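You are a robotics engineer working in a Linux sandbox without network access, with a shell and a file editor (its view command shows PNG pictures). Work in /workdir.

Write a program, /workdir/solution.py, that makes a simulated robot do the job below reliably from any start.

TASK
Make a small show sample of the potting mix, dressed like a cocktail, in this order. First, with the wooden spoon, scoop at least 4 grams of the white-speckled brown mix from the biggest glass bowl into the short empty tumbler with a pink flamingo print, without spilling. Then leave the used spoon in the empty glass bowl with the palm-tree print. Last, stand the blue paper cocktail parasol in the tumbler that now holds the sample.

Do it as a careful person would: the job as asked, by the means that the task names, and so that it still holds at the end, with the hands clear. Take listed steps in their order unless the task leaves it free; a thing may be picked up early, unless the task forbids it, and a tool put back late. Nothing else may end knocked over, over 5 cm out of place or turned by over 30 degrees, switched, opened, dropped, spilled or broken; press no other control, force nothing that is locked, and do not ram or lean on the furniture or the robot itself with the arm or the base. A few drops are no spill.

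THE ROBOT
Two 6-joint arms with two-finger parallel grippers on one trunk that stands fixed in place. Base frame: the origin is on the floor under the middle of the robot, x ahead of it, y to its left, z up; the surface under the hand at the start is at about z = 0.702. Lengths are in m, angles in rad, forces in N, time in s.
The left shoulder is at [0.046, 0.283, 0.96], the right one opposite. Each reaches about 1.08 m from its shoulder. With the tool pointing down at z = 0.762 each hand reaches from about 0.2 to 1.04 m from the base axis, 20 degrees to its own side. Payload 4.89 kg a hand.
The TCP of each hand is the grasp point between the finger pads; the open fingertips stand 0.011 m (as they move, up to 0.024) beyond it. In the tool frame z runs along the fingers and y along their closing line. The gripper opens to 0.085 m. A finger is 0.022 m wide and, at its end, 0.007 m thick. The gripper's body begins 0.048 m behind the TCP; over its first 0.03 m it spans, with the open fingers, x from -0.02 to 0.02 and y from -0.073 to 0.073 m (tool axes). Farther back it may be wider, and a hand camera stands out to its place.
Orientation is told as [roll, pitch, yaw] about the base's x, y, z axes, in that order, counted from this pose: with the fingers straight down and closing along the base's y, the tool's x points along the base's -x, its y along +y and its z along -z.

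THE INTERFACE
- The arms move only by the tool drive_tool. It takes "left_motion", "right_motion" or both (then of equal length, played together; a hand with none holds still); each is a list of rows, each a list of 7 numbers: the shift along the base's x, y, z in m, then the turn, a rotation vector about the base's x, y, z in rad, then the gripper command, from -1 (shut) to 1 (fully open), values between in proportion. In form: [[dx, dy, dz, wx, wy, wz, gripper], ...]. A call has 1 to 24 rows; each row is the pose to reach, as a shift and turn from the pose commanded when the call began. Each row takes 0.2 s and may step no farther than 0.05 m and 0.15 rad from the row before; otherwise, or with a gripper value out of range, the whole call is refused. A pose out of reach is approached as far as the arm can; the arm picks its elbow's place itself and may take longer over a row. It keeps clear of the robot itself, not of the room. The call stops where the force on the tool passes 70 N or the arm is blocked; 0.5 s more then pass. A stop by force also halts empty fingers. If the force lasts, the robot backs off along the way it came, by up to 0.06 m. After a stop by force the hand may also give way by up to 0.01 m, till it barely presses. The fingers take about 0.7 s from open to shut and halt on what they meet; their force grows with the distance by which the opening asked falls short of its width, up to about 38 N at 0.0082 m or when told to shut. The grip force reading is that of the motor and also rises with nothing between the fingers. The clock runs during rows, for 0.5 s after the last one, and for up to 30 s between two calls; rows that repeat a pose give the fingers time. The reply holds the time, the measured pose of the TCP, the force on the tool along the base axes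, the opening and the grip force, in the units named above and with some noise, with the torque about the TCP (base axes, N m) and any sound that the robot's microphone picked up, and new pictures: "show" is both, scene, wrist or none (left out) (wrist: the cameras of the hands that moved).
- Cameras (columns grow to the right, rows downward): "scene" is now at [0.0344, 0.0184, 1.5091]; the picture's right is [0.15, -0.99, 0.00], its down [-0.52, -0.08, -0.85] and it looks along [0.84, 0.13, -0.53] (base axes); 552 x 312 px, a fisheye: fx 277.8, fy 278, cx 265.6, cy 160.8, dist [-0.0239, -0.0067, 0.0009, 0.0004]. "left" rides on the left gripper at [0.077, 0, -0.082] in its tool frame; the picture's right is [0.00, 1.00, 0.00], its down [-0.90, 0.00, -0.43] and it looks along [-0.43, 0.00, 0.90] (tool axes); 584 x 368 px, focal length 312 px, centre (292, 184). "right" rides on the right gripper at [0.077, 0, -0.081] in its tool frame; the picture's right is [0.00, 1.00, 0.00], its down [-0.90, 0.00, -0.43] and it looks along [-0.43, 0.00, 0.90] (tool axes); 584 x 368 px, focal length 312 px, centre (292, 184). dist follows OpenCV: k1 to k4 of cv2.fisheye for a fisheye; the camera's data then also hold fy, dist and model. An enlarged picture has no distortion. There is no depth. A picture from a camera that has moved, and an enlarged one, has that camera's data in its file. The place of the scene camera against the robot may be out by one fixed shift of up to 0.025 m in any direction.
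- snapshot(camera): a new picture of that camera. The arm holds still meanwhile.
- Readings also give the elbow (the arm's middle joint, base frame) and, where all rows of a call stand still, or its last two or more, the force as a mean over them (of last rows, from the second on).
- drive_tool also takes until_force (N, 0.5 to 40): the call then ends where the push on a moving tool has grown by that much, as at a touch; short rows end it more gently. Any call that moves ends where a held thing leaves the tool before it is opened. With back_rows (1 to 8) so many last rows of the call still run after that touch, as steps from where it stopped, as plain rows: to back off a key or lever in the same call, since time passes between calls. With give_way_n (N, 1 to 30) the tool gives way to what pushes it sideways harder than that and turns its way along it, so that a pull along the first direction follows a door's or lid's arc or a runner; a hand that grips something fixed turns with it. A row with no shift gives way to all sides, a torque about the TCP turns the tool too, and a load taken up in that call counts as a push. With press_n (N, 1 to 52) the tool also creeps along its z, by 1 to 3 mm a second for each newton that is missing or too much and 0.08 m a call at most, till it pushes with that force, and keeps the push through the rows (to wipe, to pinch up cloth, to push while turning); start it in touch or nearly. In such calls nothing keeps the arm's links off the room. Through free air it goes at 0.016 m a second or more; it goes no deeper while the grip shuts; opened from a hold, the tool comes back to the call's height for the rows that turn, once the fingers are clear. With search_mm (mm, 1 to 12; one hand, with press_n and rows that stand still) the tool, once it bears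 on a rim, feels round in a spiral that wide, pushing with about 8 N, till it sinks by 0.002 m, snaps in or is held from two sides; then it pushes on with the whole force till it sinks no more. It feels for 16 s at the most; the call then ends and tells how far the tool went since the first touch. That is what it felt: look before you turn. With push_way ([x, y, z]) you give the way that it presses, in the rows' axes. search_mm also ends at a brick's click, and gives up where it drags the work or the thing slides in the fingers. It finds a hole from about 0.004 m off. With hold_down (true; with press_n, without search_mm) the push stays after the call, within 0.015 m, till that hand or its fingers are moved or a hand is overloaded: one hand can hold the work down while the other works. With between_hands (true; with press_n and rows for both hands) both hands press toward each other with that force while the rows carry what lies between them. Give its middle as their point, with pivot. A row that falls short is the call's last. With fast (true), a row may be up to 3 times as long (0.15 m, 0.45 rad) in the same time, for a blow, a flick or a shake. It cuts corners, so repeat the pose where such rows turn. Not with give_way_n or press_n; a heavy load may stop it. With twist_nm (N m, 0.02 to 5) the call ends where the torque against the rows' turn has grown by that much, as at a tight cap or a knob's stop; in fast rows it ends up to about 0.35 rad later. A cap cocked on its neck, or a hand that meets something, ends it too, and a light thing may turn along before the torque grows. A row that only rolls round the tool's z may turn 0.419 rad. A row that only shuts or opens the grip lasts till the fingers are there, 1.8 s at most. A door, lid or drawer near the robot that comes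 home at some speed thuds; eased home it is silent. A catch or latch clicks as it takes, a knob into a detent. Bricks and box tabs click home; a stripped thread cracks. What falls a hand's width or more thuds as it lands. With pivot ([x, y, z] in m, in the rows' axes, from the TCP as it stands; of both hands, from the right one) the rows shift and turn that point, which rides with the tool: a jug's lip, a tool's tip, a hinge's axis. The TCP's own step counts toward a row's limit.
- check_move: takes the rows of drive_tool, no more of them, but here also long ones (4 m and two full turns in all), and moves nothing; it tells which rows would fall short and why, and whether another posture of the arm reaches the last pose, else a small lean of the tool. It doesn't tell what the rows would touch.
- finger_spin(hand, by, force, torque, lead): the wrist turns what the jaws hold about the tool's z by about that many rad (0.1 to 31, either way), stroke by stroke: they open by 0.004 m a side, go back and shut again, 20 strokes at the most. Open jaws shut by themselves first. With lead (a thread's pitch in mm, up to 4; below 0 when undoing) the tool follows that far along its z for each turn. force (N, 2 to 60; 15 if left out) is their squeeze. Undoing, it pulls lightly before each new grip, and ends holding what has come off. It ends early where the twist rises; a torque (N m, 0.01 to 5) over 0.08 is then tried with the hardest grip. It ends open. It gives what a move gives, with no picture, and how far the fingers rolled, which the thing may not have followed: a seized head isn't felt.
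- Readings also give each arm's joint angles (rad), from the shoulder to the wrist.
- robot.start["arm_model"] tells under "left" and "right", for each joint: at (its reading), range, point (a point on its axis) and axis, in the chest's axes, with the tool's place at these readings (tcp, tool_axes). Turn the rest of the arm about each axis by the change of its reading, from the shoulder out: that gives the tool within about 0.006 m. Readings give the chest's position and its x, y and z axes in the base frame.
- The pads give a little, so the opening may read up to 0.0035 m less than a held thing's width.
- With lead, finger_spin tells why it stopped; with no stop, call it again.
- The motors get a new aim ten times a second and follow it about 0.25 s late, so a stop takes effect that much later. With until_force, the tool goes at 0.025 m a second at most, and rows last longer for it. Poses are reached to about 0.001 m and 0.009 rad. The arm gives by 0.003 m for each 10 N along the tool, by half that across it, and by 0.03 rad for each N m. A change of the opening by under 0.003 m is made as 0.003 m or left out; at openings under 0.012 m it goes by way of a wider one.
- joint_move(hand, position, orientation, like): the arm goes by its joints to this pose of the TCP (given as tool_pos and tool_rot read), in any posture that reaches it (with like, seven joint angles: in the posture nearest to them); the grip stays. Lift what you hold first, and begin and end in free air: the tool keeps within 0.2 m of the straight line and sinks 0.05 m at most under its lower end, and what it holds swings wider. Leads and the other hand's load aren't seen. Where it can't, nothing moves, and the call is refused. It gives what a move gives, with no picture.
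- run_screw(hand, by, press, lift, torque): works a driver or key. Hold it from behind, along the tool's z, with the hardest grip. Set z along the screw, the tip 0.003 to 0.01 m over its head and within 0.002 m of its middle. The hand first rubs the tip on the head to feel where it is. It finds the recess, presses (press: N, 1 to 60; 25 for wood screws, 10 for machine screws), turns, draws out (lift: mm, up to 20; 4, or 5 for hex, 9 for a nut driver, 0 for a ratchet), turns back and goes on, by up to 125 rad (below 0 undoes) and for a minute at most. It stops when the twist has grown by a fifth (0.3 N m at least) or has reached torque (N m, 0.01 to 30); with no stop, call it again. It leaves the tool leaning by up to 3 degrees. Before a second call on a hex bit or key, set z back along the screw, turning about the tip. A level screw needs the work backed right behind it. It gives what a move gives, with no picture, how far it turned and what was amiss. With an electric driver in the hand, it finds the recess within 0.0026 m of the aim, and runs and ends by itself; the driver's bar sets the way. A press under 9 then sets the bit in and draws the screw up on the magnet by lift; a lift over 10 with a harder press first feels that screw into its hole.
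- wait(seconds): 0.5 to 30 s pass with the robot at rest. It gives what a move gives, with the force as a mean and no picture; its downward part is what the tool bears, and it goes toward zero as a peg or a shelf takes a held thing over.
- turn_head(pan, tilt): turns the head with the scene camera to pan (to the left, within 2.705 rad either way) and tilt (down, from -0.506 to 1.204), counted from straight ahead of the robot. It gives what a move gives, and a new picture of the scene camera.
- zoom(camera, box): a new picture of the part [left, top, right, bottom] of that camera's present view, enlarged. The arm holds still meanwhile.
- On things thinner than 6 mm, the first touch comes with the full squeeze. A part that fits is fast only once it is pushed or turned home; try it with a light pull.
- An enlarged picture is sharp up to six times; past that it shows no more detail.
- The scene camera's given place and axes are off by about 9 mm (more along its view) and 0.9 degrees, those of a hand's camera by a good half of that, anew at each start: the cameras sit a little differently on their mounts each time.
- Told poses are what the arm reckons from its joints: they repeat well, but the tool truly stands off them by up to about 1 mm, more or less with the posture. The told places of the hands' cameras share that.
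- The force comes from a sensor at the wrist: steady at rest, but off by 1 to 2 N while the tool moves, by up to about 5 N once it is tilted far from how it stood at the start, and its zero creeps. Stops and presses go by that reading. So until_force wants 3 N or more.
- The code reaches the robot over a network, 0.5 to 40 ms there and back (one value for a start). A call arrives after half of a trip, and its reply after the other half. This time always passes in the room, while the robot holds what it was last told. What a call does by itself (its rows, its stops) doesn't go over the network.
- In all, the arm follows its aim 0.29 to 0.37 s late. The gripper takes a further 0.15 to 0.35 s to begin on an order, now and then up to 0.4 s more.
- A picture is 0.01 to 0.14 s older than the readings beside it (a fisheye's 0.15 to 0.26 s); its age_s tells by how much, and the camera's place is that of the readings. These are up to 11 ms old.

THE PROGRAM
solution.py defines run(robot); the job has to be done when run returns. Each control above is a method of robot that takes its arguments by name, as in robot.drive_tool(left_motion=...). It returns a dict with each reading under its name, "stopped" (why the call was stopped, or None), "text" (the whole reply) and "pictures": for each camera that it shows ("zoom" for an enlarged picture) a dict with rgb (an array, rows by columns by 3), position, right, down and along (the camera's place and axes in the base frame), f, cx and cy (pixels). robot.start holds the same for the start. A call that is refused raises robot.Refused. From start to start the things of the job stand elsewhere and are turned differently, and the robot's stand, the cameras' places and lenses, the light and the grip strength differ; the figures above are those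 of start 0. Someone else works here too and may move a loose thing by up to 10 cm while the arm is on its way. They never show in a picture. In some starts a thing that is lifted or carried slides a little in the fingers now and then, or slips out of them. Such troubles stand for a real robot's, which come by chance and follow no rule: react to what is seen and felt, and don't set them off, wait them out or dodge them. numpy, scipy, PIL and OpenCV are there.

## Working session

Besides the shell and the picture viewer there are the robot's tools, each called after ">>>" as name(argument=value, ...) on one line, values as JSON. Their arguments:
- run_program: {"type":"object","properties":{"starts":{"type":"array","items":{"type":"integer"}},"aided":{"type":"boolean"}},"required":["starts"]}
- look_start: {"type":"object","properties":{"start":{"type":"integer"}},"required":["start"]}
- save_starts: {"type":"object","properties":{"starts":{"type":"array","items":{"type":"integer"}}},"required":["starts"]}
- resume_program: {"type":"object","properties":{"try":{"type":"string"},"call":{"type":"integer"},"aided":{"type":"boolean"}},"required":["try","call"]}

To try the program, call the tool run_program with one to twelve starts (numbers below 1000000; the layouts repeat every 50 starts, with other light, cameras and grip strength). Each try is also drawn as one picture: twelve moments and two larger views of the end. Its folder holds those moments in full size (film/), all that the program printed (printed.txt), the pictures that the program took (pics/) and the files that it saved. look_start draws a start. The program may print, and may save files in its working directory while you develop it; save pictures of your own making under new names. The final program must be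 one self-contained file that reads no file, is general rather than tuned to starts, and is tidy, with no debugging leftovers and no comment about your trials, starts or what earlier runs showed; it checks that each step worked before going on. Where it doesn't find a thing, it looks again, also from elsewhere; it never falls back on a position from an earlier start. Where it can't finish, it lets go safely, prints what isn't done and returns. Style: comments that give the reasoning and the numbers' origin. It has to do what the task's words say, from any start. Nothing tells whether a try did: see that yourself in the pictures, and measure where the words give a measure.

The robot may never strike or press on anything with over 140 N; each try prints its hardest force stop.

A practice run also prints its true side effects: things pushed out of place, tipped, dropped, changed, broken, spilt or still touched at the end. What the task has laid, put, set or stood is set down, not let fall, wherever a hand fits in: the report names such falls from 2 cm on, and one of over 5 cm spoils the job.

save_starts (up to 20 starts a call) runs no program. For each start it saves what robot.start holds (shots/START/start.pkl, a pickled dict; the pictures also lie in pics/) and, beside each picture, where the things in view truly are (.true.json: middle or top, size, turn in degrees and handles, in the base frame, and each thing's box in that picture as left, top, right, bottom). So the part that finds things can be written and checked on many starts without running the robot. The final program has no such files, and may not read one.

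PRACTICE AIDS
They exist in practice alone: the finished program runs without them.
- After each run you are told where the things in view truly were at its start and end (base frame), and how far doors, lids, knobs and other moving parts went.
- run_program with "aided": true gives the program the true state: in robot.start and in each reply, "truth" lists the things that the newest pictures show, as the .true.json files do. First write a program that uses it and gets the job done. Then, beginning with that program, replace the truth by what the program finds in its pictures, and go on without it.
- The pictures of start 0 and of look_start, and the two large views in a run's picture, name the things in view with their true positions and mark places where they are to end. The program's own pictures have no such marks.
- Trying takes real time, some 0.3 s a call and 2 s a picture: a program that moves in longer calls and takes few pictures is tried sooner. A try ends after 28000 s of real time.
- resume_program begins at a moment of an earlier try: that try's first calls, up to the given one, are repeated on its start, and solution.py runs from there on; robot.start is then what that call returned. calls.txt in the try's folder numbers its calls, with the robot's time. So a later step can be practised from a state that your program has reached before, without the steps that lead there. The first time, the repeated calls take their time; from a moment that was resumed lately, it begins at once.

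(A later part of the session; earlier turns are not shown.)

```bash
cd /workdir && cat src/b_view.py src/c_things.py
```

```text
# ---------------------------------------------------------------- pictures

def blur(image, sigma):
    return cv2.GaussianBlur(image, (0, 0), sigma)


def lookup(image, pixels, outside=0.0):
    """Image values at pixel places; pixel centres lie at half numbers."""
    flat = np.float32(pixels).reshape(-1, 2) - 0.5
    padded = np.pad(flat, ((0, -len(flat) % 1024), (0, 0))).reshape(-1, 1024, 2)
    values = cv2.remap(image, padded, None, cv2.INTER_LINEAR,
                       borderMode=cv2.BORDER_CONSTANT, borderValue=(outside,) * 4)
    values = values.reshape((-1,) + image.shape[2:])[:len(flat)]
    return values.reshape(pixels.shape[:-1] + image.shape[2:])


def edge_field(rgb, scale):
    """Direction of the edges at a scale in pixels, as cos and sin of twice the
    gradient's angle. Glass shows dark or bright with the light, so polarity is
    dropped; steps under about 15 % (wood grain, noise) count for little."""
    sigma = max(0.7, 0.3 * scale)
    smooth = blur(np.log(rgb + 12.0), sigma)
    gy, gx = np.gradient(smooth * sigma, axis=(0, 1))
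    xx, yy, xy = (gx * gx).mean(2), (gy * gy).mean(2), (gx * gy).mean(2)
    field = np.dstack([xx - yy, 2 * xy]) / (xx + yy + 0.045 ** 2)[..., None]
    return blur(np.float32(field), max(0.6, 0.6 * scale))


class View:
    """A picture without distortion, with its camera's corrected place."""

    def __init__(self, picture, turn=np.eye(3), shift=0.0):
        self.rgb = np.float32(picture["rgb"])
        self.axes = turn @ np.array([picture[k] for k in ("right", "down", "along")]).T
        self.eye = np.array(picture["position"]) + shift
        self.focal = picture["f"]
        self.centre = np.array([picture["cx"], picture["cy"]])
        self.fields = {}

    def project(self, points):
        local = (points - self.eye) @ self.axes
        return self.centre + self.focal * local[..., :2] / np.maximum(local[..., 2:], 1e-3)

    def rays(self, pixels):
        flat = (np.asarray(pixels, float) - self.centre) / self.focal
        return unit(np.concatenate([flat, np.ones_like(flat[..., :1])], -1) @ self.axes.T)

    def on_plane(self, pixels, height):
        rays = self.rays(pixels)
        return self.eye + rays * (height - self.eye[2]) / np.minimum(rays[..., 2:], -1e-3)

    def pixels_per_m(self, point):
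        return self.focal / max((point - self.eye) @ self.axes[:, 2], 0.02)

    def shows(self, points):
        pixels = self.project(points)
        return np.all((pixels > 1) & (pixels < np.array(self.rgb.shape[1::-1]) - 1), -1)

    @cached_property
    def masks(self):
        """Pixels by colour, from log ratios that shadows don't change. Wood,
        glare and all, has red/green at 0.7 of green/blue; what its pixels show
        beyond that is the camera's colour cast, and is taken off."""
        r, g, b = np.moveaxis(np.log(blur(self.rgb, 0.7) + 8.0), -1, 0)
        rg, gb = r - g, g - b
        red = rg - 0.7 * gb
        red -= np.median(np.append(red[(abs(gb - 0.45) < 0.15) & (abs(red) < 0.15)], 0))
        masks = dict(wood=(abs(red) < 0.1) & (gb > 0.1),
                     brown=(red > 0.1) & (gb > 0.03),
                     pink=(red > 0.2) & (gb < 0.03),
                     green=(red < -0.25) & (gb > 0.15),
                     blue=(rg < -0.42) & (gb < -0.22),  # the arms' caps reach -0.37
                     white=(abs(rg) < 0.15) & (abs(gb) < 0.15) & (g > np.median(g) + 0.2),
                     plain=abs(g - blur(g, 2.5)) < 0.04)
        return {name: np.float32(mask) for name, mask in masks.items()}

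    def has(self, colour, points):
        """For each point, whether the picture shows this colour at its place."""
        return lookup(self.masks[colour], self.project(points))

    def edges(self, points, tangents, scale):
        """How well an edge runs along each tangent at each point, up to 1."""
        size = scale * self.pixels_per_m(points.reshape(-1, 3).mean(0))
        octave = round(2 * np.log2(max(size, 1.0))) / 2
        if octave not in self.fields:
            self.fields[octave] = edge_field(self.rgb, 2 ** octave)
        pixels = self.project(points)
        u, v = np.moveaxis(self.project(points + 1e-3 * tangents) - pixels, -1, 0)
        field = lookup(self.fields[octave], pixels)
        return (field[..., 0] * (v * v - u * u) - field[..., 1] * 2 * u * v) / (u * u + v * v + 1e-9)


def scan(view, middle, half, shapes, count):
    """Slide flat outlines (points, tangents) over a level plane. Gives the best
    separate matches as (place, index of the outline)."""
    cell = 0.002
    reach = int(max(np.abs(points[:, :2]).max() for points, _ in shapes) / cell) + 2
    grid = middle + square(half + reach * cell, cell)
    sigma = max(0.3, 0.4 * cell * view.pixels_per_m(middle))
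    rgb = lookup(blur(view.rgb, sigma), view.project(grid))
    seen = cv2.erode(np.uint8(view.shows(grid)), np.ones((5, 5)))
    field = edge_field(rgb, 2.0) * seen[..., None]
    maps = []
    for points, tangents in shapes:
        cols, rows = np.rint(points[:, :2] / cell).astype(int).T + reach
        u, v = tangents[:, 0], tangents[:, 1]
        total = 0.0
        for k, weight in enumerate((v * v - u * u, -2 * u * v)):
            kernel = np.zeros((2 * reach + 1,) * 2, np.float32)
            np.add.at(kernel, (rows, cols), weight / len(points))
            total = total + cv2.filter2D(field[..., k], -1, kernel)
        maps.append(total[reach:-reach, reach:-reach])
    best, which = np.max(maps, 0), np.argmax(maps, 0)
    rows, cols = np.nonzero(best == cv2.dilate(best, np.ones((13, 13))))
    order = np.argsort(-best[rows, cols])[:count]
    return [(grid[r + reach, c + reach], which[r, c]) for r, c in zip(rows[order], cols[order])]


def mount_error(pictures, told):
    """How a camera sits off its told place on the hand, as a pose in its own axes.
    The open fingers are the one thing in view whose place is known exactly.
    They are grey and the table is orange, so the most orange value of each
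    pixel over several pictures leaves their silhouette."""
    rgb = np.float32([p["rgb"] for p in pictures])
    warm = ((rgb[..., 0] - rgb[..., 2]) / (rgb[..., 0] + rgb[..., 2] + 60)).max(0)
    warm = np.minimum(warm, np.median(warm))
    # Three edges of each pad (0.022 wide, 0.007 thick, ending 0.011 beyond the
    # TCP, its corners rounded off by 0.001), each with its outward direction.
    edges = [((-0.010, 0.0440, -0.0098), (-0.010, 0.0490, -0.0098), (0, 0, -1)),
             ((-0.007, 0.0425, -0.011), (0.007, 0.0425, -0.011), (0, -1, 0)),
             ((0.011, 0.0425, -0.005), (0.011, 0.0425, 0.015), (0, -1, 0))]
    sides = [(1, 1, 1), (1, -1, 1)]
    points = np.vstack([np.linspace(a, b, 8) * s for a, b, _ in edges for s in sides])
    outward = np.vstack([np.tile(n, (8, 1)) * s for _, _, n in edges for s in sides])
    focal, centre = pictures[0]["f"], np.array([pictures[0]["cx"], pictures[0]["cy"]])

    def contrast(guesses, image, gap):
        def shade(hand_points):
            local = ((hand_points - CAMERA_AT) @ CAMERA_AXES - guesses[:, None, :3]) @ axes_of(guesses)
            return lookup(image, centre + focal * local[..., :2] / local[..., 2:]).mean(1)
        return shade(points + gap * outward) - shade(points - gap * outward)

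    error = pose_of()
    for sigma, gap, roll in ((8, 0.003, 0), (3, 0.001, 0), (1.2, 0.0004, 0.004)):
        image = blur(warm, sigma)
        error, _ = climb(lambda g: contrast(g, image, gap), error, [gap, gap, gap, roll, 0, 0])
    return error + pose_of((CAMERA_AT - told) @ CAMERA_AXES)


def head_error(eye, seen, measured):
    """The (turn, shift) of the head camera that puts the seen points' rays
    through the measured points, and whether that explains them all."""
    def misfit(x):
        offsets = measured - eye - x[3:]
        rays = Rotation.from_rotvec(x[:3]).apply(unit(seen - eye))
        misses = offsets - rays * np.linalg.norm(offsets, axis=1, keepdims=True)
        # Each term in units of its usual size: 1 mm for a measurement, and the
        # robot's stated errors for the camera's axes and place.
        return np.r_[misses.ravel() / 0.001, x[:3] / deg(0.9), x[3:] / 0.017]

    fit = least_squares(misfit, np.zeros(6))
    return (Rotation.from_rotvec(fit.x[:3]).as_matrix(), fit.x[3:]), np.abs(fit.fun).max() < 3.5


# ---------------------------------------------------------------- glassware

def fit_rim(view, glass, place):
    """Refine the middle of a rim. Gives it, and how much of the rim shows."""
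    points, tangents = circle(glass.radius)
    best = at(place, glass.rim)
    for scale in (0.005, 0.0025):
        best, quality = climb(lambda g: view.edges(g[:, None] + points, tangents, scale).mean(1),
                              best, [scale / 2, scale / 2, 0])
    return best, quality


def find_rims(view, glass, place, half, count=4):
    """Rims of this size near a place, as (middle, quality), the best first."""
    peaks = scan(view, at(place, glass.rim), half, [circle(glass.radius, 120)], count)
    return sorted((fit_rim(view, glass, p) for p, _ in peaks), key=lambda fit: -fit[1])


def print_share(view, glass, middle, colour):
    """The share of the glass's wall that shows this colour."""
    wall = [at(middle, FLOOR + k * (glass.rim - FLOOR))
            + circle(glass.floor + np.sqrt(k) * (glass.radius - glass.floor), 120)[0]
            for k in np.linspace(0.2, 0.9, 20)]
    return view.has(colour, np.array(wall)).mean()


def is_described(view, glass, middle):
    """Whether the glass at this place is the one that the task describes."""
    if glass is BIG:
        mix = at(middle, MIX) + disc(0.07)
        return view.has("brown", mix).mean() > 0.25 and view.has("white", mix).mean() > 0.03
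    # The table shows through an empty one, half way up even if its floor glares.
    # Over 0.4 of that looks plain, against about 0.15 in one full of grains.
    inside = at(middle, FLOOR + 0.04) + disc(glass.floor)
    empty = view.has("wood", inside).mean() > 0.25 and view.has("plain", inside).mean() > 0.3
    # A print takes up 0.04 of the wall or more, and a third of that where glare pales it.
    return empty and print_share(view, glass, middle, "green" if glass is EMPTY else "pink") > 0.005


def count_grains(view, middle):
    """A count of the grains in the tumbler, seen from above, that errs low:
    hidden grains are missed, and white ones, which look like glints, left out."""
    share = view.has("brown", at(middle, FLOOR + GRAIN) + disc(TUMBLER.floor)).mean()
    return share * (2 * TUMBLER.floor / GRAIN) ** 2


# ---------------------------------------------------------------- spoon

# The spoon's pose is that of its tip, on the handle's middle line. Its x axis
# points out of the tip, and the head's hollow faces along its z axis.

# Its postures at rest, as the height of the head's middle and the pitch. At a bowl
# it leans in with its handle on the rim, or is propped up with its neck on the rim.
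FLAT = (TABLE + HANDLE, 0.0)
POSTURES = {BIG: [(MIX + 0.008, deg(22)), (BIG.rim + 0.025, deg(-30))],
            EMPTY: [(FLOOR + 0.022, deg(29)), (EMPTY.rim + 0.022, deg(-22))]}


def spoon_point(pose, back=SPOON_LENGTH / 2):
    """The point of the handle's middle line this far behind the tip."""
    return pose[:3] - back * axes_of(pose)[:, 0]


def spoon_outline(poses, eye, length=SPOON_LENGTH):
    """Silhouette points and tangents for many poses, seen from eye."""
    axes = axes_of(poses).transpose(0, 2, 1)
    tip, along = poses[:, None, :3], axes[:, :1]
    a, b = SPOON_HEAD
    angles = np.linspace(-2.8, 2.8, 40)  # the neck takes the rest of the oval
    c, s = np.cos(angles), np.sin(angles)
    points = [tip + np.stack([a * (c - 1), b * s, 0 * c + 0.005], -1) @ axes]
    tangents = [unit(np.stack([-a * s, b * c, 0 * c], -1)) @ axes]
    back = np.arange(0.09, length - 0.008, 0.01)[:, None]
    middle = tip - back * along
    # The handle widens from 0.011 at the neck to 0.013 at its end.
    side = unit(np.cross(along, middle - eye)) * (0.0049 + 0.0054 * back)
    for sign in (1, -1):
        points.append(middle + sign * side)
        tangents.append(np.broadcast_to(along, middle.shape))
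    return np.concatenate(points, 1), np.concatenate(tangents, 1)


def spoon_rim(pose):
    """Points round the spoon as seen from above."""
    return spoon_outline(pose[None], pose[:3] + UP)[0][0]


def spoon_match(views, poses, scale):
    return np.mean([v.edges(*spoon_outline(poses, v.eye), scale).mean(1) for v in views], 0)


def fit_spoon(views, pose):
    """Refine the pose of a resting spoon; gives it and the fit's quality. Its
    height and pitch stay as they are unless there are two views to tell them."""
    to_tip = pose_of((SPOON_LENGTH / 2, 0, 0))
    best = compose(pose, -to_tip)
    free = len(views) > 1

    def score(middles, scale):
        sunk = TABLE - middles[:, 2] + SPOON_LENGTH / 2 * abs(np.sin(middles[:, 4]))
        return spoon_match(views, compose(middles, to_tip), scale) - 20 * np.maximum(sunk, 0)

    for scale in (0.005, 0.002):
        steps = scale * np.array([0.5, 0.5, 0.5 * free, 4, 4 * free, 0])
        best, quality = climb(lambda g: score(g, scale), best, steps)
    pose = compose(best, to_tip)
    # Other things can have such an outline, but not its colour as well.
    line = spoon_point(pose, np.linspace(0.01, SPOON_LENGTH)[:, None])
    return pose, quality * min(1, min(view.has("wood", line).mean() for view in views) / 0.6)


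def measure_spoon(views, pose):
    """As fit_spoon, from a view from above and another. Seen aslant on the table,
    its shadow can pass for it, so if it may be lying flat the first view decides."""
    pose, quality = fit_spoon(views, pose)
    tip, end = (views[0].on_plane(views[0].project(spoon_point(pose, back)), TABLE + HANDLE)
                for back in (0, SPOON_LENGTH))
    flat, _ = fit_spoon(views[:1], pose_of(tip, np.arctan2(tip[1] - end[1], tip[0] - end[0])))
    return flat if spoon_match(views, flat[None], 0.002)[0] > 0.7 * quality else pose, quality


def posture_of(pose):
    return spoon_point(pose, SPOON_HEAD[0])[2], pose[4]


def find_spoons(view, place, half, posture):
    """Spoons in this posture near a place, as (pose, quality), the best first.
    The head and neck are looked for first."""
    height, pitch = posture
    to_tip = pose_of((SPOON_HEAD[0], 0, 0))
    poses = compose(np.array([pose_of(heading=h, pitch=pitch) for h in deg(np.arange(0, 360, 7.5))]), to_tip)
    middle = at(place, height)
    shapes = []
    for points, tangents in zip(*spoon_outline(poses, view.eye - middle, NECK)):
        flat, ahead = (view.on_plane(view.project(middle + p), height) - middle
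                       for p in (points, points + 1e-3 * tangents))
        shapes.append((flat, unit(ahead - flat)))
    fits = [fit_spoon([view], poses[k] + pose_of(spot)) for spot, k in scan(view, middle, half, shapes, 5)]
    return sorted(fits, key=lambda fit: -fit[1])


def spoon_hold(back, lean, depth):
    """The hand's pose in the spoon's axes: it grips this far behind the tip,
    leans toward the handle's end, and has the handle depth beyond its TCP."""
    back, lean, depth = np.broadcast_arrays(back, lean, depth)
    return np.stack([-back - depth * np.sin(lean), 0 * back, depth * np.cos(lean),
                     0 * back, -lean, 0 * back], -1)


def fit_hold(view, hand, hold):
    """Refine the hand's hold on the spoon; gives it and the fit's quality. The
    spoon may have slid or pivoted between the pads. Its depth can't be told
    from the camera's own error, so a shift across it is let be."""
    lean = -hold[4]
    back, depth = -hold[0] - hold[2] * np.tan(lean), hold[2] / np.cos(lean)
    across = pose_of(unit(np.cross(axes_of(compose(hand, inverse(hold)))[:, 0], hand[:3] - view.eye)))

    def score(g, scale):
        poses = compose(hand, inverse(spoon_hold(g[:, 0], g[:, 1], depth)))
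        # Seen from behind, a slide looks much like a pivot, so a change has to earn
        # its keep: least for a slide backward, which is the way that the mix pushes.
        slide, pivot = g[:, 0] - back, abs(g[:, 1] - lean)
        doubt = np.maximum(9 * slide, -3 * slide) + 0.3 * np.minimum(pivot, 0.15) + 0.02 * (g[:, 2] / 0.004) ** 2
        return spoon_match([view], poses + g[:, 2:] * across, scale) - doubt

    guesses = np.array(list(itertools.product(back + np.arange(-0.024, 0.013, 0.003),
                                              lean + deg(np.arange(-9, 48, 1.5)),
                                              np.arange(-0.004, 0.005, 0.002))))
    best = guesses[np.argmax(score(guesses, 0.003))]
    best, quality = climb(lambda g: score(g, 0.002), best, [0.001, 0.01, 0.001])
    return spoon_hold(best[0], best[1], depth), quality


# ---------------------------------------------------------------- parasol

# The parasol's pose is that of the middle of its paper's edge; its z axis runs
# up the stick.

COMPASS = circle(1, 48)[0][:, :2]
PAPER = np.vstack([circle(CANOPY)[0], APEX * UP])
# With its middle at this height it just clears the bowls, and doesn't fall far if it slips.
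CARRY = BIG.rim + 0.06


def canopy_reach(view):
    """How far the largest blue patch reaches, in pixels, in each direction of the
    compass; or None. A patch that runs out of the picture doesn't count, since
    its size is unknown."""
    blue = np.uint8(view.masks["blue"])
    # From below, the ribs cut the paper into sectors, which are joined again.
    joint = np.ones((max(5, int(np.sqrt(blue.sum()) / 7)) | 1,) * 2)
    patches, _ = cv2.findContours(cv2.morphologyEx(blue, cv2.MORPH_CLOSE, joint),
                                  cv2.RETR_EXTERNAL, cv2.CHAIN_APPROX_SIMPLE)
    corner = np.array(blue.shape[::-1]) - 1
    edge = max((p for p in patches if np.all((p > 0) & (p < corner))), key=cv2.contourArea, default=None)
    if edge is None or cv2.contourArea(edge) < 40:
        return None
    # However blurred, the true edge lies half way between the tones on its two sides.
    patch = cv2.fillConvexPoly(0 * blue, cv2.convexHull(edge), 1)
    near, around = (cv2.dilate(patch, np.ones((size, size))) > 0 for size in (5, 13))
    tone = blur(view.rgb[..., 2] - view.rgb[..., 0], 0.7)
    half = (np.median(tone[patch * blue > 0]) + np.median(tone[around & ~near])) / 2
    pixels = np.argwhere(near & (tone > max(half, 5)))[:, ::-1] + 0.5
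    return (pixels @ COMPASS.T).max(0) if len(pixels) else None


def guess_canopy(view):
    """A rough place from one view, or None. The paper's width tells its distance."""
    reach = canopy_reach(view)
    if reach is None:
        return None
    pixel, width = 2 * reach @ COMPASS / len(COMPASS), (reach + np.roll(reach, len(COMPASS) // 2)).max()
    place = view.eye + view.rays(pixel) * 2 * CANOPY * view.focal / width
    return place if place[2] > TABLE + 0.02 else view.on_plane(pixel, TABLE + 0.02)


def fit_canopy(views, poses):
    """Refine guesses of the parasol's pose. Gives the best, and the usual miss of
    the paper's outline, which is endless where a view shows no paper. One view
    can't tell which way it leans, so that is only fitted to two or more."""
    reaches = [canopy_reach(view) for view in views]
    if any(reach is None for reach in reaches):
        return poses[0], np.inf
    free = np.eye(6)[[0, 1, 2, 4, 5] if len(views) > 1 else [0, 1, 2]]

    def refine(pose):
        def misfit(x):
            guess = compose(pose, x @ free)
            paper = guess[:3] + turn_of(guess).apply(PAPER)
            return np.concatenate([((view.project(paper) @ COMPASS.T).max(0) - reach) / view.pixels_per_m(pose[:3])
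                                   for view, reach in zip(views, reaches)])

        rough = least_squares(misfit, np.zeros(len(free)))
        # Where fingers hide the paper's edge, the outline's miss counts for little.
        fit = least_squares(misfit, rough.x, loss="cauchy", f_scale=0.0003)
        return fit.cost, compose(pose, fit.x @ free), float(np.median(np.abs(fit.fun)))

    return min(map(refine, poses), key=lambda fit: fit[0])[1:]


def measure_canopy(views, place):
    """As fit_canopy, for a parasol that may stand, lie or be upside down."""
    leans = itertools.product(range(0, 360, 90), (30, 75, 110))
    fit = fit_canopy(views, [pose_of(place, *deg(lean)) for lean in leans])

    def likeness(fit):
        """The paper's outline is much the same either way up. But from the side the
        stick shows, and its top is 0.9 blue while the ribs leave 0.7 of its underside."""
        middle, axes = fit[0][:3], axes_of(fit[0])
        stick = middle - np.linspace(0.03, 0.075, 20)[:, None] * axes[:, 2]
        paper = middle + disc(0.8 * CANOPY) @ axes.T
        return sum(view.edges(stick, axes[:, 2], 0.004).mean()
                   + 2 * unit(view.eye - middle) @ axes[:, 2] * (view.has("blue", paper).mean() - 0.8)
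                   for view in views)

    return max(fit, fit_canopy(views, [compose(fit[0], pose_of(roll=np.pi))]), key=likeness)


def tilt_of(pose):
    return np.arccos(np.clip(axes_of(pose)[2, 2], -1, 1))


def carrying(hand, hold):
    """The hand's pose, moved up or down to carry the parasol in it."""
    middle = compose(compose(hand, inverse(hold)), pose_of(-MIDDLE * UP))
    return raised(hand, CARRY - middle[2])


def parasol_hold(height, lean, depth=0.0, aside=0.0):
    """The hand's pose in the parasol's axes: its fingers lean this far from the stick,
    meet it at this height with their middle so far aside, and go depth beyond it."""
    return compose(pose_of(height * UP, pitch=lean), pose_of((aside, 0, FINGERTIP - depth)))


def side_hold(lean, depth):
    """A hold across the knob, with the fingers' edge (0.011 from their middle) at
    the paper's peak, unless their corner would then dig into its 20 degree slope."""
    corner = depth * max(0, np.cos(lean) - np.tan(deg(20)) * abs(np.sin(lean)))
    return parasol_hold(APEX + corner, lean, depth, -0.011 * np.sign(lean))


def drawing_out(pose):
    """The standing parasol's way out of its glass, whose rim is no higher than the
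    paper's peak. From a tall one it leans over as it comes, so that it stays low."""
    x, y, _ = axes_of(pose)[:, 2]
    pivot = pose[:3] + 0.008 * UP
    more = max(0, min(deg(72), np.arccos(np.clip((CARRY - pivot[2]) / 0.065, 0, 1))) - tilt_of(pose))
    way = []
    for drawn, share in ((0.035, 0), (0.065, 0.5), (0.097, 1)):
        turn = Rotation.from_rotvec(share * more * unit([-y, x + 1e-9, 0])) * turn_of(pose)
        way.append(np.r_[pivot + turn.apply(drawn * UP), turn.as_euler("ZYX")])
    return way
```

```bash
cd /workdir && sed -n 228,285p src/e_job.py; cat src/z_dev.py; cat exp_drop4.py; cat rep.py; cat ed.py; diff src_bak8/e_job.py src/e_job.py | head -300
```

```text
            points = gripper_at(compose(self.spoon, hold))
            # Leaning fingers get only a corner on a lying handle, and that holds it
            # badly far from its balance point at 0.12.
            weakness = abs(lean) * (0.5 + 10 * abs(back - 0.12) * (sunk > 0))
            cost = (crowding(points, glassware, views) + 50 * max(0, 0.002 - clearance(points + way_out, glassware))
                    + weakness + 3 * abs(back - 0.22) + 0.4 * (back < 0.205) + self.setbacks(points))
            if cost < np.inf:
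                rated.append((cost, hold))
        rated.sort(key=lambda pair: pair[0])
        return [hold for cost, hold in rated if cost < rated[0][0] + 0.7]

    def working_holds(self):
        """Working holds that the spoon allows as it rests."""
        return [hold for hold in WORKING_HOLDS if self.bowl_with(self.spoon) is BIG
                and clearance(gripper_at(compose(self.spoon, hold)), self.places.items()) > 0.003]

    def first_in_reach(self, holds, *poses):
        """The first hold in which the arm reaches over the spoon and, with 0.015 to
        spare, brings it to these poses."""
        poses = [raised(self.spoon, 0.14), *(pose + pose_of(0.015 * level(pose[3])) for pose in poses)]
        return next((h for h in holds if all(self.right.reaches(compose(p, h)) for p in poses)), None)

    def grip_spoon(self, hold):
        """Gives whether the spoon is in the hand."""
        arm = self.right
        grip = compose(self.spoon, hold)
        arm.width = AJAR
        # Down among the glassware by short steps, so that the hand can still draw
        # back from a glass that is on the move.
        if not self.close_in(arm, [raised(grip, up) for up in np.linspace(0.14, 0.03, 5)], self.spoon_lies_still):
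            return False
        # Over the table the fingertips feel for it, then rise by what they gain
        # in length as they shut.
        on_table = gripper_at(grip)[:, 2].min() < TABLE + 0.003
        if not arm.move(raised(grip, -0.005 * on_table), touch=4):
            arm.move(raised(arm.pose, 0.002))
        if arm.pose[2] > grip[2] + 0.007:
            self.bad_grips.append(gripper_at(grip).mean(0))
        elif self.spoon_lies_still() and arm.take(hold, 2 * HANDLE):
            return True
        arm.move(raised(grip, 0.14))
        return False

    def carry_spoon(self, views, glass):
        """Take the resting spoon to a bowl. If the hold doesn't suit both ends of
        the way, the spoon is only moved to where there is room for another."""
        arm, glassware = self.right, self.glassware_near(spoon_point(self.spoon), views[0])
        holds = self.carrying_holds(glassware, views)
        ahead, _, pitch = RESTS[glass]
        through = self.first_in_reach(holds, *self.tip_way(glass, [(ahead, glass.rim + 0.012, pitch)]))
        hold = self.first_in_reach(holds) if through is None else through
        if hold is None or not self.grip_spoon(hold):
            return
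        if self.bowl_with(self.spoon) is None:
            arm.move(arm.place + pose_of(self.way_out(glassware) + 0.003 * UP), touch=4)
            arm.move(raised(arm.place, 0.2), pace=0.7)
            self.check_hold(self.head.look(spoon_point(arm.place), 0.22))
            if hold[4] - arm.hold[4] > deg(20):


# ================================================================ DEV ONLY
import pickle, sys, time, traceback
np.set_printoptions(suppress=True, linewidth=200, precision=3)
DEV = dict(truth={}, t=0.0, n=0, job=None, pos={})
NAMES = {BIG: 'big palm-print bowl', EMPTY: 'medium palm-print bowl', TUMBLER: 'flamingo tumbler'}
LOG = open('log.txt', 'w')
def log(*a):
    print('%5.1f' % DEV['t'], *a, file=LOG, flush=True)
def mm(x): return np.round(np.array(x) * 1000).astype(int)
def dg(x): return np.round(np.degrees(x), 1)
def tc(name):
    t = DEV['truth'].get(name); return None if t is None else np.array(t['centre'])
def stack(): return '>'.join(f.name for f in traceback.extract_stack() if f.name in Job.__dict__)
class Spy:
    def __init__(s, robot): s.r = robot; s.start = robot.start; s.Refused = robot.Refused; s.see(robot.start)
    def see(s, rep):
        DEV['t'] = rep.get('time_s', DEV['t'])
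        for t in rep.get('truth') or []:
            k = t['name'] + ('2' if t['name'] == 'flamingo tumbler' and t['centre'][0] > 0.8 else '')
            DEV['truth'][k] = t; c = np.array(t['centre']); j = DEV['job']
            held = j and ((k == 'wooden spoon' and j.right.taken_at is not None) or (k == 'paper cocktail parasol' and j.left.taken_at is not None))
            if k in DEV['pos'] and np.linalg.norm(c - DEV['pos'][k]) > (0.004 if 'spoon' in k or 'parasol' in k else 0.0012) and not held: log('   * MOVED', k, mm(c - DEV['pos'][k]), 'tilt', t.get('tilt'), stack())
            DEV['pos'][k] = c
    def __getattr__(s, n):
        f = getattr(s.r, n)
        def g(**k):
            rep = f(**k); s.see(rep)
            if rep.get('stopped'): log('   stop:', rep['stopped'][:40], stack())
            if DEV.get('chk') and n == 'check_move' and 'every row' not in rep['text']: log('   check:', rep['text'][-DEV.get('chk', 60):].replace('\n', ' '))
            if n == 'drive_tool':
                for l in rep['text'].split('\n'):
                    if 'reach' in l or 'sound' in l or 'heard' in l: log('   text:', l[:150], stack())
            return rep
        return g
def patch(owner, name, after):
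    f = owner[name] if isinstance(owner, dict) else getattr(owner, name)
    def g(*a, **k):
        r = f(*a, **k); after(r, *a, **k); return r
    if isinstance(owner, dict): owner[name] = g
    else: setattr(owner, name, g)
def keep(v, who, *a, **k):
    j = DEV['job']; DEV['n'] += 1; v.n = DEV['n']
    pickle.dump(dict(rgb=np.uint8(v.rgb), axes=v.axes, eye=v.eye, focal=v.focal, centre=v.centre, cam=getattr(who, 'side', 'head'), stack=stack(), truth=dict(DEV['truth']),
                     right=j.right.pose, left=j.left.pose, hold=j.right.hold, spoon=j.spoon, places={g.name: p for g, p in j.places.items()}, t=DEV['t']), open('v%03d.pkl' % DEV['n'], 'wb'))
def spoon_err(pose):
    t = DEV['truth'].get('wooden spoon')
    if t is None: return ''
    return 'err c', mm((np.array(t['centre']) - pose[:3]) @ axes_of(pose) + [0.1495, 0, -0.002]).tolist(), 'h', mm((np.array(t['handles'][0]) - pose[:3]) @ axes_of(pose) + [0.2095, 0, 0]).tolist()
def par_err(pose):
    c = tc('paper cocktail parasol')
    return '' if c is None else mm((c - pose[:3]) @ axes_of(pose) + [0, 0, 0.0322])
def gerr(g, p):
    c = tc(NAMES[g]); return '' if c is None else mm((p - c)[:2])
patch(Head, 'look', keep); patch(Arm, 'look', keep)
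patch(Arm, 'calibrate', lambda r, s: log('mount', s.side, mm(s.mount[:3]), dg(s.mount[3])))
patch(Head, 'match', lambda r, s, p: log('head', r, mm(s.error[1]), *[(g.name, mm(q)[:2].tolist(), gerr(g, q)) for g, q in p.items()]))
patch(Job, 'track', lambda r, s, g, v: log('  track', v.n, g.name, r if not r else mm(r), 'q %.2f' % fit_rim(v, g, s.places[g])[1], gerr(g, s.places[g])))
patch(Job, 'find_spoon', lambda r, s: log('spoon', r[0].n, mm(s.spoon[:3]), dg(s.spoon[3:5]), 'q %.2f' % spoon_match(r, s.spoon[None], 0.002)[0], *spoon_err(s.spoon)))
patch(Job, 'spoon_lies_still', lambda r, s: log('  still', DEV['n'], r))
patch(Job, 'grip_spoon', lambda r, s, h: log('grip', r, mm(h[[0, 2]]), dg(-h[4]), mm(s.right.hold[[0, 2]]), dg(-s.right.hold[4]), s.right.gap, *(spoon_err(s.right.place) if r else '')))
patch(globals(), 'fit_hold', lambda r, v, hand, h: log('  hold', v.n, mm(r[0][[0, 2]]), dg(-r[0][4]), 'q %.2f' % r[1], *spoon_err(compose(hand, inverse(r[0])))))
patch(globals(), 'fit_canopy', lambda r, vs, p: log('  canopy', vs[-1].n, len(vs), mm(r[0][:3]), dg(tilt_of(r[0])), DEV['truth'].get('paper cocktail parasol', {}).get('tilt'), 'miss %.1f' % (r[1] * 1000), par_err(r[0])))
patch(Job, 'easiest', lambda r, s, p, h, v: log('  easiest', len(h), None if r[1] is None else (mm(r[1][2]), dg(r[1][4]), dg(compose(*r)[3:]))))
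patch(Job, 'lay_spoon', lambda r, s, g: log('laid', g.name, dg(s.spoon[4]), *spoon_err(s.spoon)))
patch(Job, 'scoop', lambda r, s, swing: (s.head.look(s.right.place[:3], 0.08), log('scooped', DEV['n'])))
patch(Job, 'pour', lambda r, s: log('poured'))
patch(Job, 'grains_in_tumbler', lambda r, s: (log('count', DEV['n'], '%.1f' % r), print('count %.1f' % r)))
patch(Job, 'take_parasol', lambda r, s, p, slack: log('parasol taken', r is not None, s.left.gap, '' if r is None else par_err(compose(s.left.pose, inverse(r)))))
patch(Job, 'set_parasol', lambda r, s, h, side: log('parasol set', dg(side), r is not None and par_err(r)))
_init = Job.__init__
def _job_init(s, robot): _init(s, robot); DEV['job'] = s
Job.__init__ = _job_init
_run = run
def run(robot):
    t0 = time.time()
    try: _run(Spy(robot))
    except Exception: traceback.print_exc(file=LOG); print(traceback.format_exc()[-600:])
    log('end; real %.0f s' % (time.time() - t0))

def run(robot):
    spy = Spy(robot); j = Job(spy); arm = j.left
    patch(Job, 'take_parasol', lambda r, s, p, slack: print('miss' if r is None else 'S' if r[2] < 0 else 'L%d' % dg(r[4]) if tilt_of(p) > 0.8 else 'K', end=' '))
    patch(Job, 'lay_parasol', lambda r, s, h: print('laid', end=' '))
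    Slipped.__init__ = lambda s: print('LOST', end=' ')
    def state():
        arm.park(); j.head.look(np.array([0.6, 0.05, 0.75]), 0.4); t = DEV['truth']['paper cocktail parasol']; return t['centre'], t['tilt']
    try:
        arm.calibrate(); j.right.park()
        j.head.look(np.array([0.6, -0.05, 0.75]), 0.4)
        j.places = {g: at(tc(n), g.rim) for g, n in NAMES.items()}; j.head.match(j.places)
        j.head.look(np.array([0.8, 0.05, 0.75]), 0.4); a = at(tc('paper cocktail parasol')[:2] - (0.10, 0.008), 0.89)
        rng = np.random.default_rng(int(abs(a[0] * 1e4) + j.places[TUMBLER][0] * 1e5 + robot.start['pictures']['scene']['rgb'].sum() % 1000))
        for k, share in enumerate([0, *rng.permutation(np.linspace(0.1, 0.75, DROPS) + rng.uniform(-0.05, 0.05, DROPS))]):
            hold = None
            for _ in range(4):
                with suppress(Slipped):
                    hold = j.take_parasol(j.find_parasol(), 0.002)
                if hold is not None: break
            b = at(j.places[TUMBLER], 0.94); p = a + share * (b - a); d = unit(b - a)
            with suppress(Slipped):
                if k: arm.travel(carrying(pose_of(p - 0.02 * d, pitch=-1.1 * (1 - share)), hold))
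                arm.release(); arm.width = 0.0
                rows = arm.rows(np.array([arm.pose + pose_of(k * d) for k in (0.005, 0.02, 0.05, 0.09, 0.12, 0.14)]))
                for r in rows['left_motion'][int(k > 0):]: r[6] = -0.6
                arm.note(spy.drive_tool(**rows))
            arm.fingers(0.03); s = state(); log('DROPPED', share, s); print('dropped %.2f' % share, s, end=' ')
            t0 = DEV['t']; j.bad_grips = []
            j.stand_parasol(); print('ok', state()[1], int(DEV['t'] - t0))
    except Exception: traceback.print_exc(file=LOG); print(traceback.format_exc()[-120:])
exec(open('loads.py').read().split("if __name__")[0])
items=[]
for f in sorted(glob.glob('runs/%s_*/log.txt'%sys.argv[1])):
    r=f.split('/')[1]; L=open(f).read().split('\n'); print('==',r)
    for l in L:
        if 'stirrer' in l or 'straw' in l: continue
        if 'wooden spoon' in l and 'lay_spoon' in l and max(abs(int(x)) for x in re.search(r'\[(.*?)\]',l)[1].split())<13: continue
        if 'stop:' in l and 'force' in l and 'grip_spoon' in l: continue
        if re.search('MOVED|stop:|text:|False|None|Trace|Error',l) or re.search(r'track \d+ [a-z ]+ [1-9]',l): print('  ',re.sub(' +',' ',l)[:150])
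    hs=[l for l in L if re.search(r'^ *[\d.]+ +(hold|grip True|laid|spoon) ',l) and 'err' in l]
    E=np.array([[int(x) for x in re.search(r'err c \[(.*?)\]',l)[1].split(',')] for l in hs]) if hs else np.zeros((1,3))
    print('   err range',E.min(0),E.max(0),[re.sub(' +',' ',l)[:62] for l in L if 'canopy' in l][-1:])
    for m in re.finditer(r'count (\d+) ([\d.]+)',open(f).read()):
        v=lv(r,int(m[1])); items.append((crop(v,at(v.p['places']['tumbler'],0.73),0.06,260),f'{r[9:]}: {m[2]}'))
sheet(items,cols=6,size=260)
def sub(path, old, new):
    path = 'src/' + {'a':'a_head','b':'b_view','c':'c_things','d':'d_robot','e':'e_job','z':'z_dev'}[path] + '.py'
    s = open(path).read()
    assert s.count(old) == 1, (path, old, s.count(old))
    open(path, 'w').write(s.replace(old, new))
16,24c16,24
< # The parasol's knob is under 0.005 long, so the fingertips go straight down it to
< # the paper. If it lies, they stop just clear of that: a touch would send it skidding.
< STANDING_HOLDS = [parasol_hold(APEX - 0.0005, 0)]
< LYING_HOLDS = [parasol_hold(APEX, 0)]
< # A fallen one is taken by the stick: deeply, or less so where a glass or the table
< # is close. Their leans keep the fingers off the paper, and let it be laid on its side.
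< STICK_HOLDS = [[parasol_hold(height - STICK_TIP, lean, depth)
<                 for lean in deg([-115, -100, -85, -70, 70, 85, 100, 115, 130]) if abs(lean) > 1.7 or height < 0.04]
<                for height, depth in ((0.035, 0.012), (0.047, 0.007), (0.025, 0.007), (0.06, 0.007), (0.012, 0.005))]
---
> # The parasol's holds come in ranks, the surest first. Its knob is under 0.005 long,
> # so the fingers have to come right up to the paper: from the top while it stands.
> STANDING_HOLDS = [[parasol_hold(APEX - 0.0005, 0)]]
> # A fallen one is taken across the knob, or else by the stick: deeply, or less so where a
> # glass or the table is close. Their leans keep the fingers off the paper.
> FALLEN_HOLDS = [[side_hold(deg(78), 0.008)], [side_hold(deg(-78), 0.008), side_hold(deg(50), 0.003)]] + [
>     [parasol_hold(height - STICK_TIP, deg(lean), depth)
>      for lean in (-115, -100, -85, -70, 70, 85, 100, 115, 130) if abs(lean) > 90 or height < 0.04]
>     for height, depth in ((0.035, 0.012), (0.047, 0.007), (0.025, 0.007), (0.06, 0.007), (0.012, 0.005))]
61c61
<         self.bad_grips = []  # places of the gripper that gave no hold on the spoon
---
>         self.bad_grips = []  # places of the gripper that gave no hold
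177,179c177,183
<     def close_in(self, arm, stages, all_still, pace=0.9):
<         """Go through stages with a look at each. If something has been moved
<         meanwhile, back out to the first of them and give False."""
---
>     def setbacks(self, points):
>         """How often a gripper at about these points has come to nothing."""
>         return sum(np.linalg.norm(points.mean(0) - bad) < 0.02 for bad in self.bad_grips)
> 
>     def close_in(self, arm, stages, all_still, pace=0.9, touch=None):
>         """Go through stages with a look at each. If something has been moved meanwhile,
>         or is felt on the way, back out to the first of them and give False."""
182,183c186,187
<             (arm.move if way_back else arm.travel)(stage, pace=pace)
<             if not all_still():
---
>             free = arm.move(stage, pace=pace, touch=touch) if way_back else arm.travel(stage, pace=pace)
>             if not (free and all_still()):
229,230c233
<                     + weakness + 3 * abs(back - 0.22) + 0.4 * (back < 0.205)
<                     + sum(np.linalg.norm(points.mean(0) - bad) < 0.02 for bad in self.bad_grips))
---
>                     + weakness + 3 * abs(back - 0.22) + 0.4 * (back < 0.205) + self.setbacks(points))
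427,430c430,433
<     def easiest(self, poses, holds, view=None):
<         """Of these poses of the parasol and holds, turned any way about its stick, the
<         pair in reach that has the hand most upright, ahead and on its own side.
<         With a view, it also keeps the gripper's way in off the things there."""
---
>     def easiest(self, poses, ranks, view):
>         """Of these poses of the parasol and ranks of holds, turned any way about its stick,
>         the best pair in reach: with the hand upright, ahead, on its own side, and its way
>         in clear of the things in view. Gives None twice if there is none."""
432c435
<         glassware = view and poses and self.glassware_near(poses[0], view)
---
>         glassware = self.glassware_near(poses[0], view) if poses else []
434,435c437,438
<         def cost(pair):
<             hand = compose(*pair)
---
>         def cost(pose, hold):
>             hand = compose(pose, hold)
443c446
<             way_in = [points + back * axes_of(hand)[:, 2] for back in (0, 0.06, 0.12) if view]
---
>             way_in = [points + back * axes_of(hand)[:, 2] for back in (0, 0.06, 0.12)]
445c448
<                     + sum(crowding(stage, glassware, [view]) for stage in way_in))
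---
>                     + sum(crowding(stage, glassware, [view]) for stage in way_in) + 3 * self.setbacks(points))
453,455c456,460
<         turned = [compose(pose_of(heading=turn), hold) for hold in holds for turn in deg(range(0, 360, 15))]
<         best = sorted(itertools.product(poses, turned), key=cost)[:30]
<         return next((pair for pair in best if cost(pair) < np.inf and in_reach(*pair)), None)
---
>         turned = [(rank, compose(pose_of(heading=turn), hold))
>                   for rank, holds in enumerate(ranks) for hold in holds for turn in deg(range(0, 360, 15))]
>         rated = sorted(((cost(pose, hold) + 0.5 * rank, pose, hold) for pose in poses for rank, hold in turned),
>                        key=lambda entry: entry[0])
>         return next((pair for total, *pair in rated[:40] if total < np.inf and in_reach(*pair)), (None, None))
457c462
<     def take_parasol(self, pose, laid, slack):
---
>     def take_parasol(self, pose, slack):
459c464
<         fingertips have to come within slack of the paper's peak."""
---
>         fingers have to come within slack of the paper's peak."""
462,466c467
<         view = None if stands else arm.look()
<         # For a lying knob the hand comes in low, so that is a last resort unless
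<         # the parasol was laid with room for it.
<         choices = [STANDING_HOLDS] if stands else [LYING_HOLDS] * laid + STICK_HOLDS + [LYING_HOLDS]
<         _, hold = next(filter(None, (self.easiest([pose], holds, view) for holds in choices)), (None, None))
---
>         _, hold = self.easiest([pose], STANDING_HOLDS if stands else FALLEN_HOLDS, arm.look())
489,490c490,491
<             fingertips = compose(inverse(seen), compose(arm.pose, pose_of(-FINGERTIP * UP)))
<             return miss < 0.001 and fingertips[2] > APEX + slack
---
>             meant = compose(arm.pose, inverse(hold))
>             return miss < 0.001 and hold[2] > 0 and compose(inverse(seen), meant)[2] > slack
494c495,499
<             if not self.close_in(arm, map(short_of_grip, (0.11, 0.06, 0.02)), still):
---
>             # A fallen one may lie by tall things, so the hand feels its way down to it.
>             stages = (0.11, 0.06, 0.02) if stands else (0.2, 0.11, 0.06, 0.02)
>             if not self.close_in(arm, map(short_of_grip, stages), still, touch=None if stands else 4):
>                 if not stands:
>                     self.bad_grips.append(gripper_at(short_of_grip(0)).mean(0))
499,500d503
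<         # Out of a glass it is drawn along its stick.
<         out = short_of_grip(0.105) if stands else carrying(arm.pose, hold)
503c506
<             arm.move(out)
---
>             arm.move(short_of_grip(0.11))
505,507c508,509
<         # From a tall one it comes down again on the near side, and stays that low.
<         beside = carrying(out - pose_of((0.05, 0, 0)), hold)
<         arm.move(out, *[beside] * bool(beside[2] < out[2] - 0.01), pace=0.6)
---
>         way = [compose(p, hold) for p in drawing_out(pose)] if stands else [short_of_grip(0.05)]
>         arm.move(*way, carrying(way[-1], hold), pace=0.6)
512,513c514,515
<         """Held by its stick, it is laid on its side on bare table, with its knob toward
<         the hand's own side. About 0.42 ahead, the hand has room to lean either way."""
---
>         """Lay it on its side on bare table, where it can be taken by the surest hold.
>         About 0.42 ahead, the hand has room to lean either way."""
523,528c525,529
<             poses = [pose_of(spot + 0.032 * UP, heading, deg(75)) for heading in deg([90, 105, 120])]
<             pair = self.easiest([p for p in poses if self.easiest([p], [hold], view)], LYING_HOLDS, view)
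<             if pair is not None:
<                 pose, hold = self.easiest([pair[0]], [hold], view)
<                 arm.travel(carrying(compose(pose, hold), hold))
<                 arm.put(compose(pose, hold))
---
>             poses = [pose_of(spot + 0.032 * UP, heading, deg(75)) for heading in deg([90, 120, -90, -120])]
>             pose, turned = self.easiest(poses, [[hold]], view)
>             if pose is not None:
>                 arm.travel(carrying(compose(pose, turned), turned))
>                 arm.put(compose(pose, turned))
533,534c534,536
<         """So little mix can't hold it up, and let go in the middle it would swing
<         far over. So its tip is set near the wall, and its stick against the rim."""
---
>         """Gives where it was set, or None if the hold doesn't allow that. So little mix
>         can't hold it up, and let go in the middle it would swing far over. So its tip
>         is set near the wall, and its stick against the rim."""
540c542,546
<         _, hold = self.easiest([upright(FLOOR)], [hold]) or (None, None)
---
>         def leaning():
>             tip = at(self.places[TUMBLER], FLOOR + 0.001) + 0.020 * level(side)
>             return compose(pose_of(tip, 0, deg(7) * np.cos(side), -deg(7) * np.sin(side)), pose_of(STICK_TIP * UP))
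> 
>         _, hold = self.easiest([leaning()], [[hold]], self.head.look(self.places[TUMBLER], 0.25))
542c548
<             raise GiveUp("the tumbler is out of reach")
---
>             return None
548,551c554,555
<         tip = at(self.places[TUMBLER], FLOOR + 0.001) + 0.020 * level(side)
<         pose = compose(pose_of(tip, 0, deg(7) * np.cos(side), -deg(7) * np.sin(side)), pose_of(STICK_TIP * UP))
<         arm.put(compose(pose, hold))
<         return pose
---
>         arm.put(compose(leaning(), hold))
>         return leaning()
559c563
<         pose, laid_at, settings = self.find_parasol(), None, 0
---
>         pose, settings = self.find_parasol(), 0
561c565
<             was_set = False
---
>             set_at = None
563d566
<                 laid = laid_at is not None and apart(pose, laid_at) < 0.03
565,570c568,571
<                 hold = self.take_parasol(pose, laid, slack=0.001 + 0.0001 * count)
<                 if hold is not None and hold[2] < 0:
<                     pose = laid_at = self.lay_parasol(hold)
<                 elif hold is not None:
<                     pose, was_set = self.set_parasol(hold, BARE_SIDES[settings % 3]), True
<                     settings += 1
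---
>                 hold = self.take_parasol(pose, slack=0.001 + 0.0001 * count)
>                 if hold is not None:
>                     set_at = self.set_parasol(hold, BARE_SIDES[settings % 3])
>                     pose = self.lay_parasol(hold) if set_at is None else set_at
571a573
>             settings += set_at is not None
573c575
<             if was_set and self.in_tumbler(pose) and (tilt_of(pose) < deg(20) or settings >= 3):
---
>             if set_at is not None and self.in_tumbler(pose) and (tilt_of(pose) < deg(20) or settings >= 3):
```

```bash
cd /workdir && ls runs | tail -12; for r in runs/074*; do echo $r; cat $r/printed.txt | head -5; done; grep -v canopy runs/074_start3*/log.txt | cut -c1-170 | head -70
```

```text
073_start208
073_start211
073_start214
073_start217
073_start222
073_start224
073_start226
073_start228
074_start0
074_start2
074_start3
074_start5
runs/074_start0
K dropped 0.00 ([0.843, 0.114, 0.72], 70) L78 ok 9 48
K dropped 0.06 ([0.856, 0.102, 0.72], 70) L78 ok 11 49
K dropped 0.75 ([0.48, 0.015, 0.72], 70) S laid miss miss miss miss miss miss miss S laid L78 ok 10 350
runs/074_start2
K dropped 0.00 ([0.894, 0.116, 0.72], 70) miss miss miss miss miss miss miss miss miss miss miss miss miss miss n.py", line 923, in tries
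    raise GiveUp(trouble)
<run_path>.GiveUp: the parasol doesn't come to stand in the tumbler

runs/074_start3
K dropped 0.00 ([0.795, 0.113, 0.72], 70) miss miss miss miss miss miss miss miss miss miss miss miss miss miss n.py", line 923, in tries
    raise GiveUp(trouble)
<run_path>.GiveUp: the parasol doesn't come to stand in the tumbler

runs/074_start5
K dropped 0.00 ([0.844, 0.167, 0.72], 70) L78 miss miss miss miss miss miss miss miss miss miss miss miss miss n.py", line 923, in tries
    raise GiveUp(trouble)
<run_path>.GiveUp: the parasol doesn't come to stand in the tumbler

  8.8 mount left [ 0 -6  2] 0.4
 11.2 head True [ 6 15  4] ('big bowl', [850, -106], array([0, 0])) ('empty bowl', [625, -175], array([0, 0])) ('tumbler', [283, -39], array([0, 0]))
 18.0   easiest 1 (np.int64(35), np.float64(0.0), array([ -4.1, -30.8,   8.1]))
 26.7    * MOVED flamingo stirrer [-3  0  1] tilt 15 take_parasol
 26.7    * MOVED spotted paper straw [-1 -1  0] tilt 16 take_parasol
 31.9 parasol taken True 0.0037 [0 4 0]
 33.7    * MOVED paper cocktail parasol [  -1    6 -158] tilt 70 
 33.7    text: heard: thud 
 40.8 DROPPED 0 ([0.795, 0.113, 0.72], 70)
 46.5   easiest 7 (np.int64(25), np.float64(78.0), array([ -3.5,   9.2, -16.6]))
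 54.4    stop: stopped in row 2 (left hand): the force  stand_parasol>take_parasol>close_in
 55.5 parasol taken False 0.0204 
 59.5   easiest 7 (np.int64(-51), np.float64(70.0), array([-6.3,  0.7, -2.4]))
 68.9    stop: stopped in row 1 (left hand): the force  stand_parasol>take_parasol>close_in
 70.4 parasol taken False 0.02 
 74.6   easiest 7 (np.int64(25), np.float64(78.0), array([ -3.1,   9.3, -16.4]))
 82.7    stop: stopped in row 2 (left hand): the force  stand_parasol>take_parasol>close_in
 83.8 parasol taken False 0.02 
 88.0   easiest 7 (np.int64(25), np.float64(78.0), array([ -2.9,   9.4, -17.3]))
 95.9    stop: stopped in row 2 (left hand): the force  stand_parasol>take_parasol>close_in
 97.0 parasol taken False 0.0204 
101.0   easiest 7 (np.int64(-51), np.float64(70.0), array([-5.9,  0.7, -2.2]))
110.4    stop: stopped in row 1 (left hand): the force  stand_parasol>take_parasol>close_in
111.9 parasol taken False 0.0204 
116.1   easiest 7 (np.int64(-51), np.float64(70.0), array([-6. ,  0.7, -2.2]))
128.6    stop: stopped in row 1 (left hand): the force  stand_parasol>take_parasol>close_in
130.5 parasol taken False 0.0204 
134.7   easiest 7 (np.int64(25), np.float64(78.0), array([ -3. ,   9.4, -17.5]))
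142.7    stop: stopped in row 2 (left hand): the force  stand_parasol>take_parasol>close_in
143.8 parasol taken False 0.0204 
148.0   easiest 7 (np.int64(-51), np.float64(70.0), array([-5.7,  0.7, -3. ]))
157.5    stop: stopped in row 1 (left hand): the force  stand_parasol>take_parasol>close_in
159.0 parasol taken False 0.0204 
163.2   easiest 7 (np.int64(25), np.float64(78.0), array([ -4.1,   8.5, -16.8]))
171.6    stop: stopped in row 2 (left hand): the force  stand_parasol>take_parasol>close_in
172.7 parasol taken False 0.0204 
176.7   easiest 7 (np.int64(-51), np.float64(70.0), array([-5.9,  0.7, -2.2]))
189.5    stop: stopped in row 2 (left hand): the force  stand_parasol>take_parasol>close_in
191.4 parasol taken False 0.0204 
195.7   easiest 7 (np.int64(25), np.float64(78.0), array([ -3. ,   8.9, -16.4]))
204.1    stop: stopped in row 2 (left hand): the force  stand_parasol>take_parasol>close_in
205.2 parasol taken False 0.02 
209.1   easiest 7 (np.int64(25), np.float64(78.0), array([ -3.4,   9.4, -16.6]))
217.5    stop: stopped in row 2 (left hand): the force  stand_parasol>take_parasol>close_in
218.6 parasol taken False 0.02 
222.8   easiest 7 (np.int64(-51), np.float64(70.0), array([-6.1,  0.7, -2.3]))
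235.7    stop: stopped in row 1 (left hand): the force  stand_parasol>take_parasol>close_in
237.6 parasol taken False 0.0196 
241.8   easiest 7 (np.int64(-51), np.float64(70.0), array([-7. ,  0.1, -2.6]))
254.6    stop: stopped in row 1 (left hand): the force  stand_parasol>take_parasol>close_in
256.5 parasol taken False 0.0204 
Traceback (most recent call last):
  File "solution.py", line 1589, in run
    j.stand_parasol(); print('ok', state()[1], int(DEV['t'] - t0))
    ~~~~~~~~~~~~~~~^^
  File "solution.py", line 1435, in stand_parasol
    for count in tries(14, "the parasol doesn't come to stand in the tumbler"):
                 ~~~~~^^^^^^^^^^^^^^^^^^^^^^^^^^^^^^^^^^^^^^^^^^^^^^^^^^^^^^^^
  File "solution.py", line 923, in tries
    raise GiveUp(trouble)
<run_path>.GiveUp: the parasol doesn't come to stand in the tumbler
```

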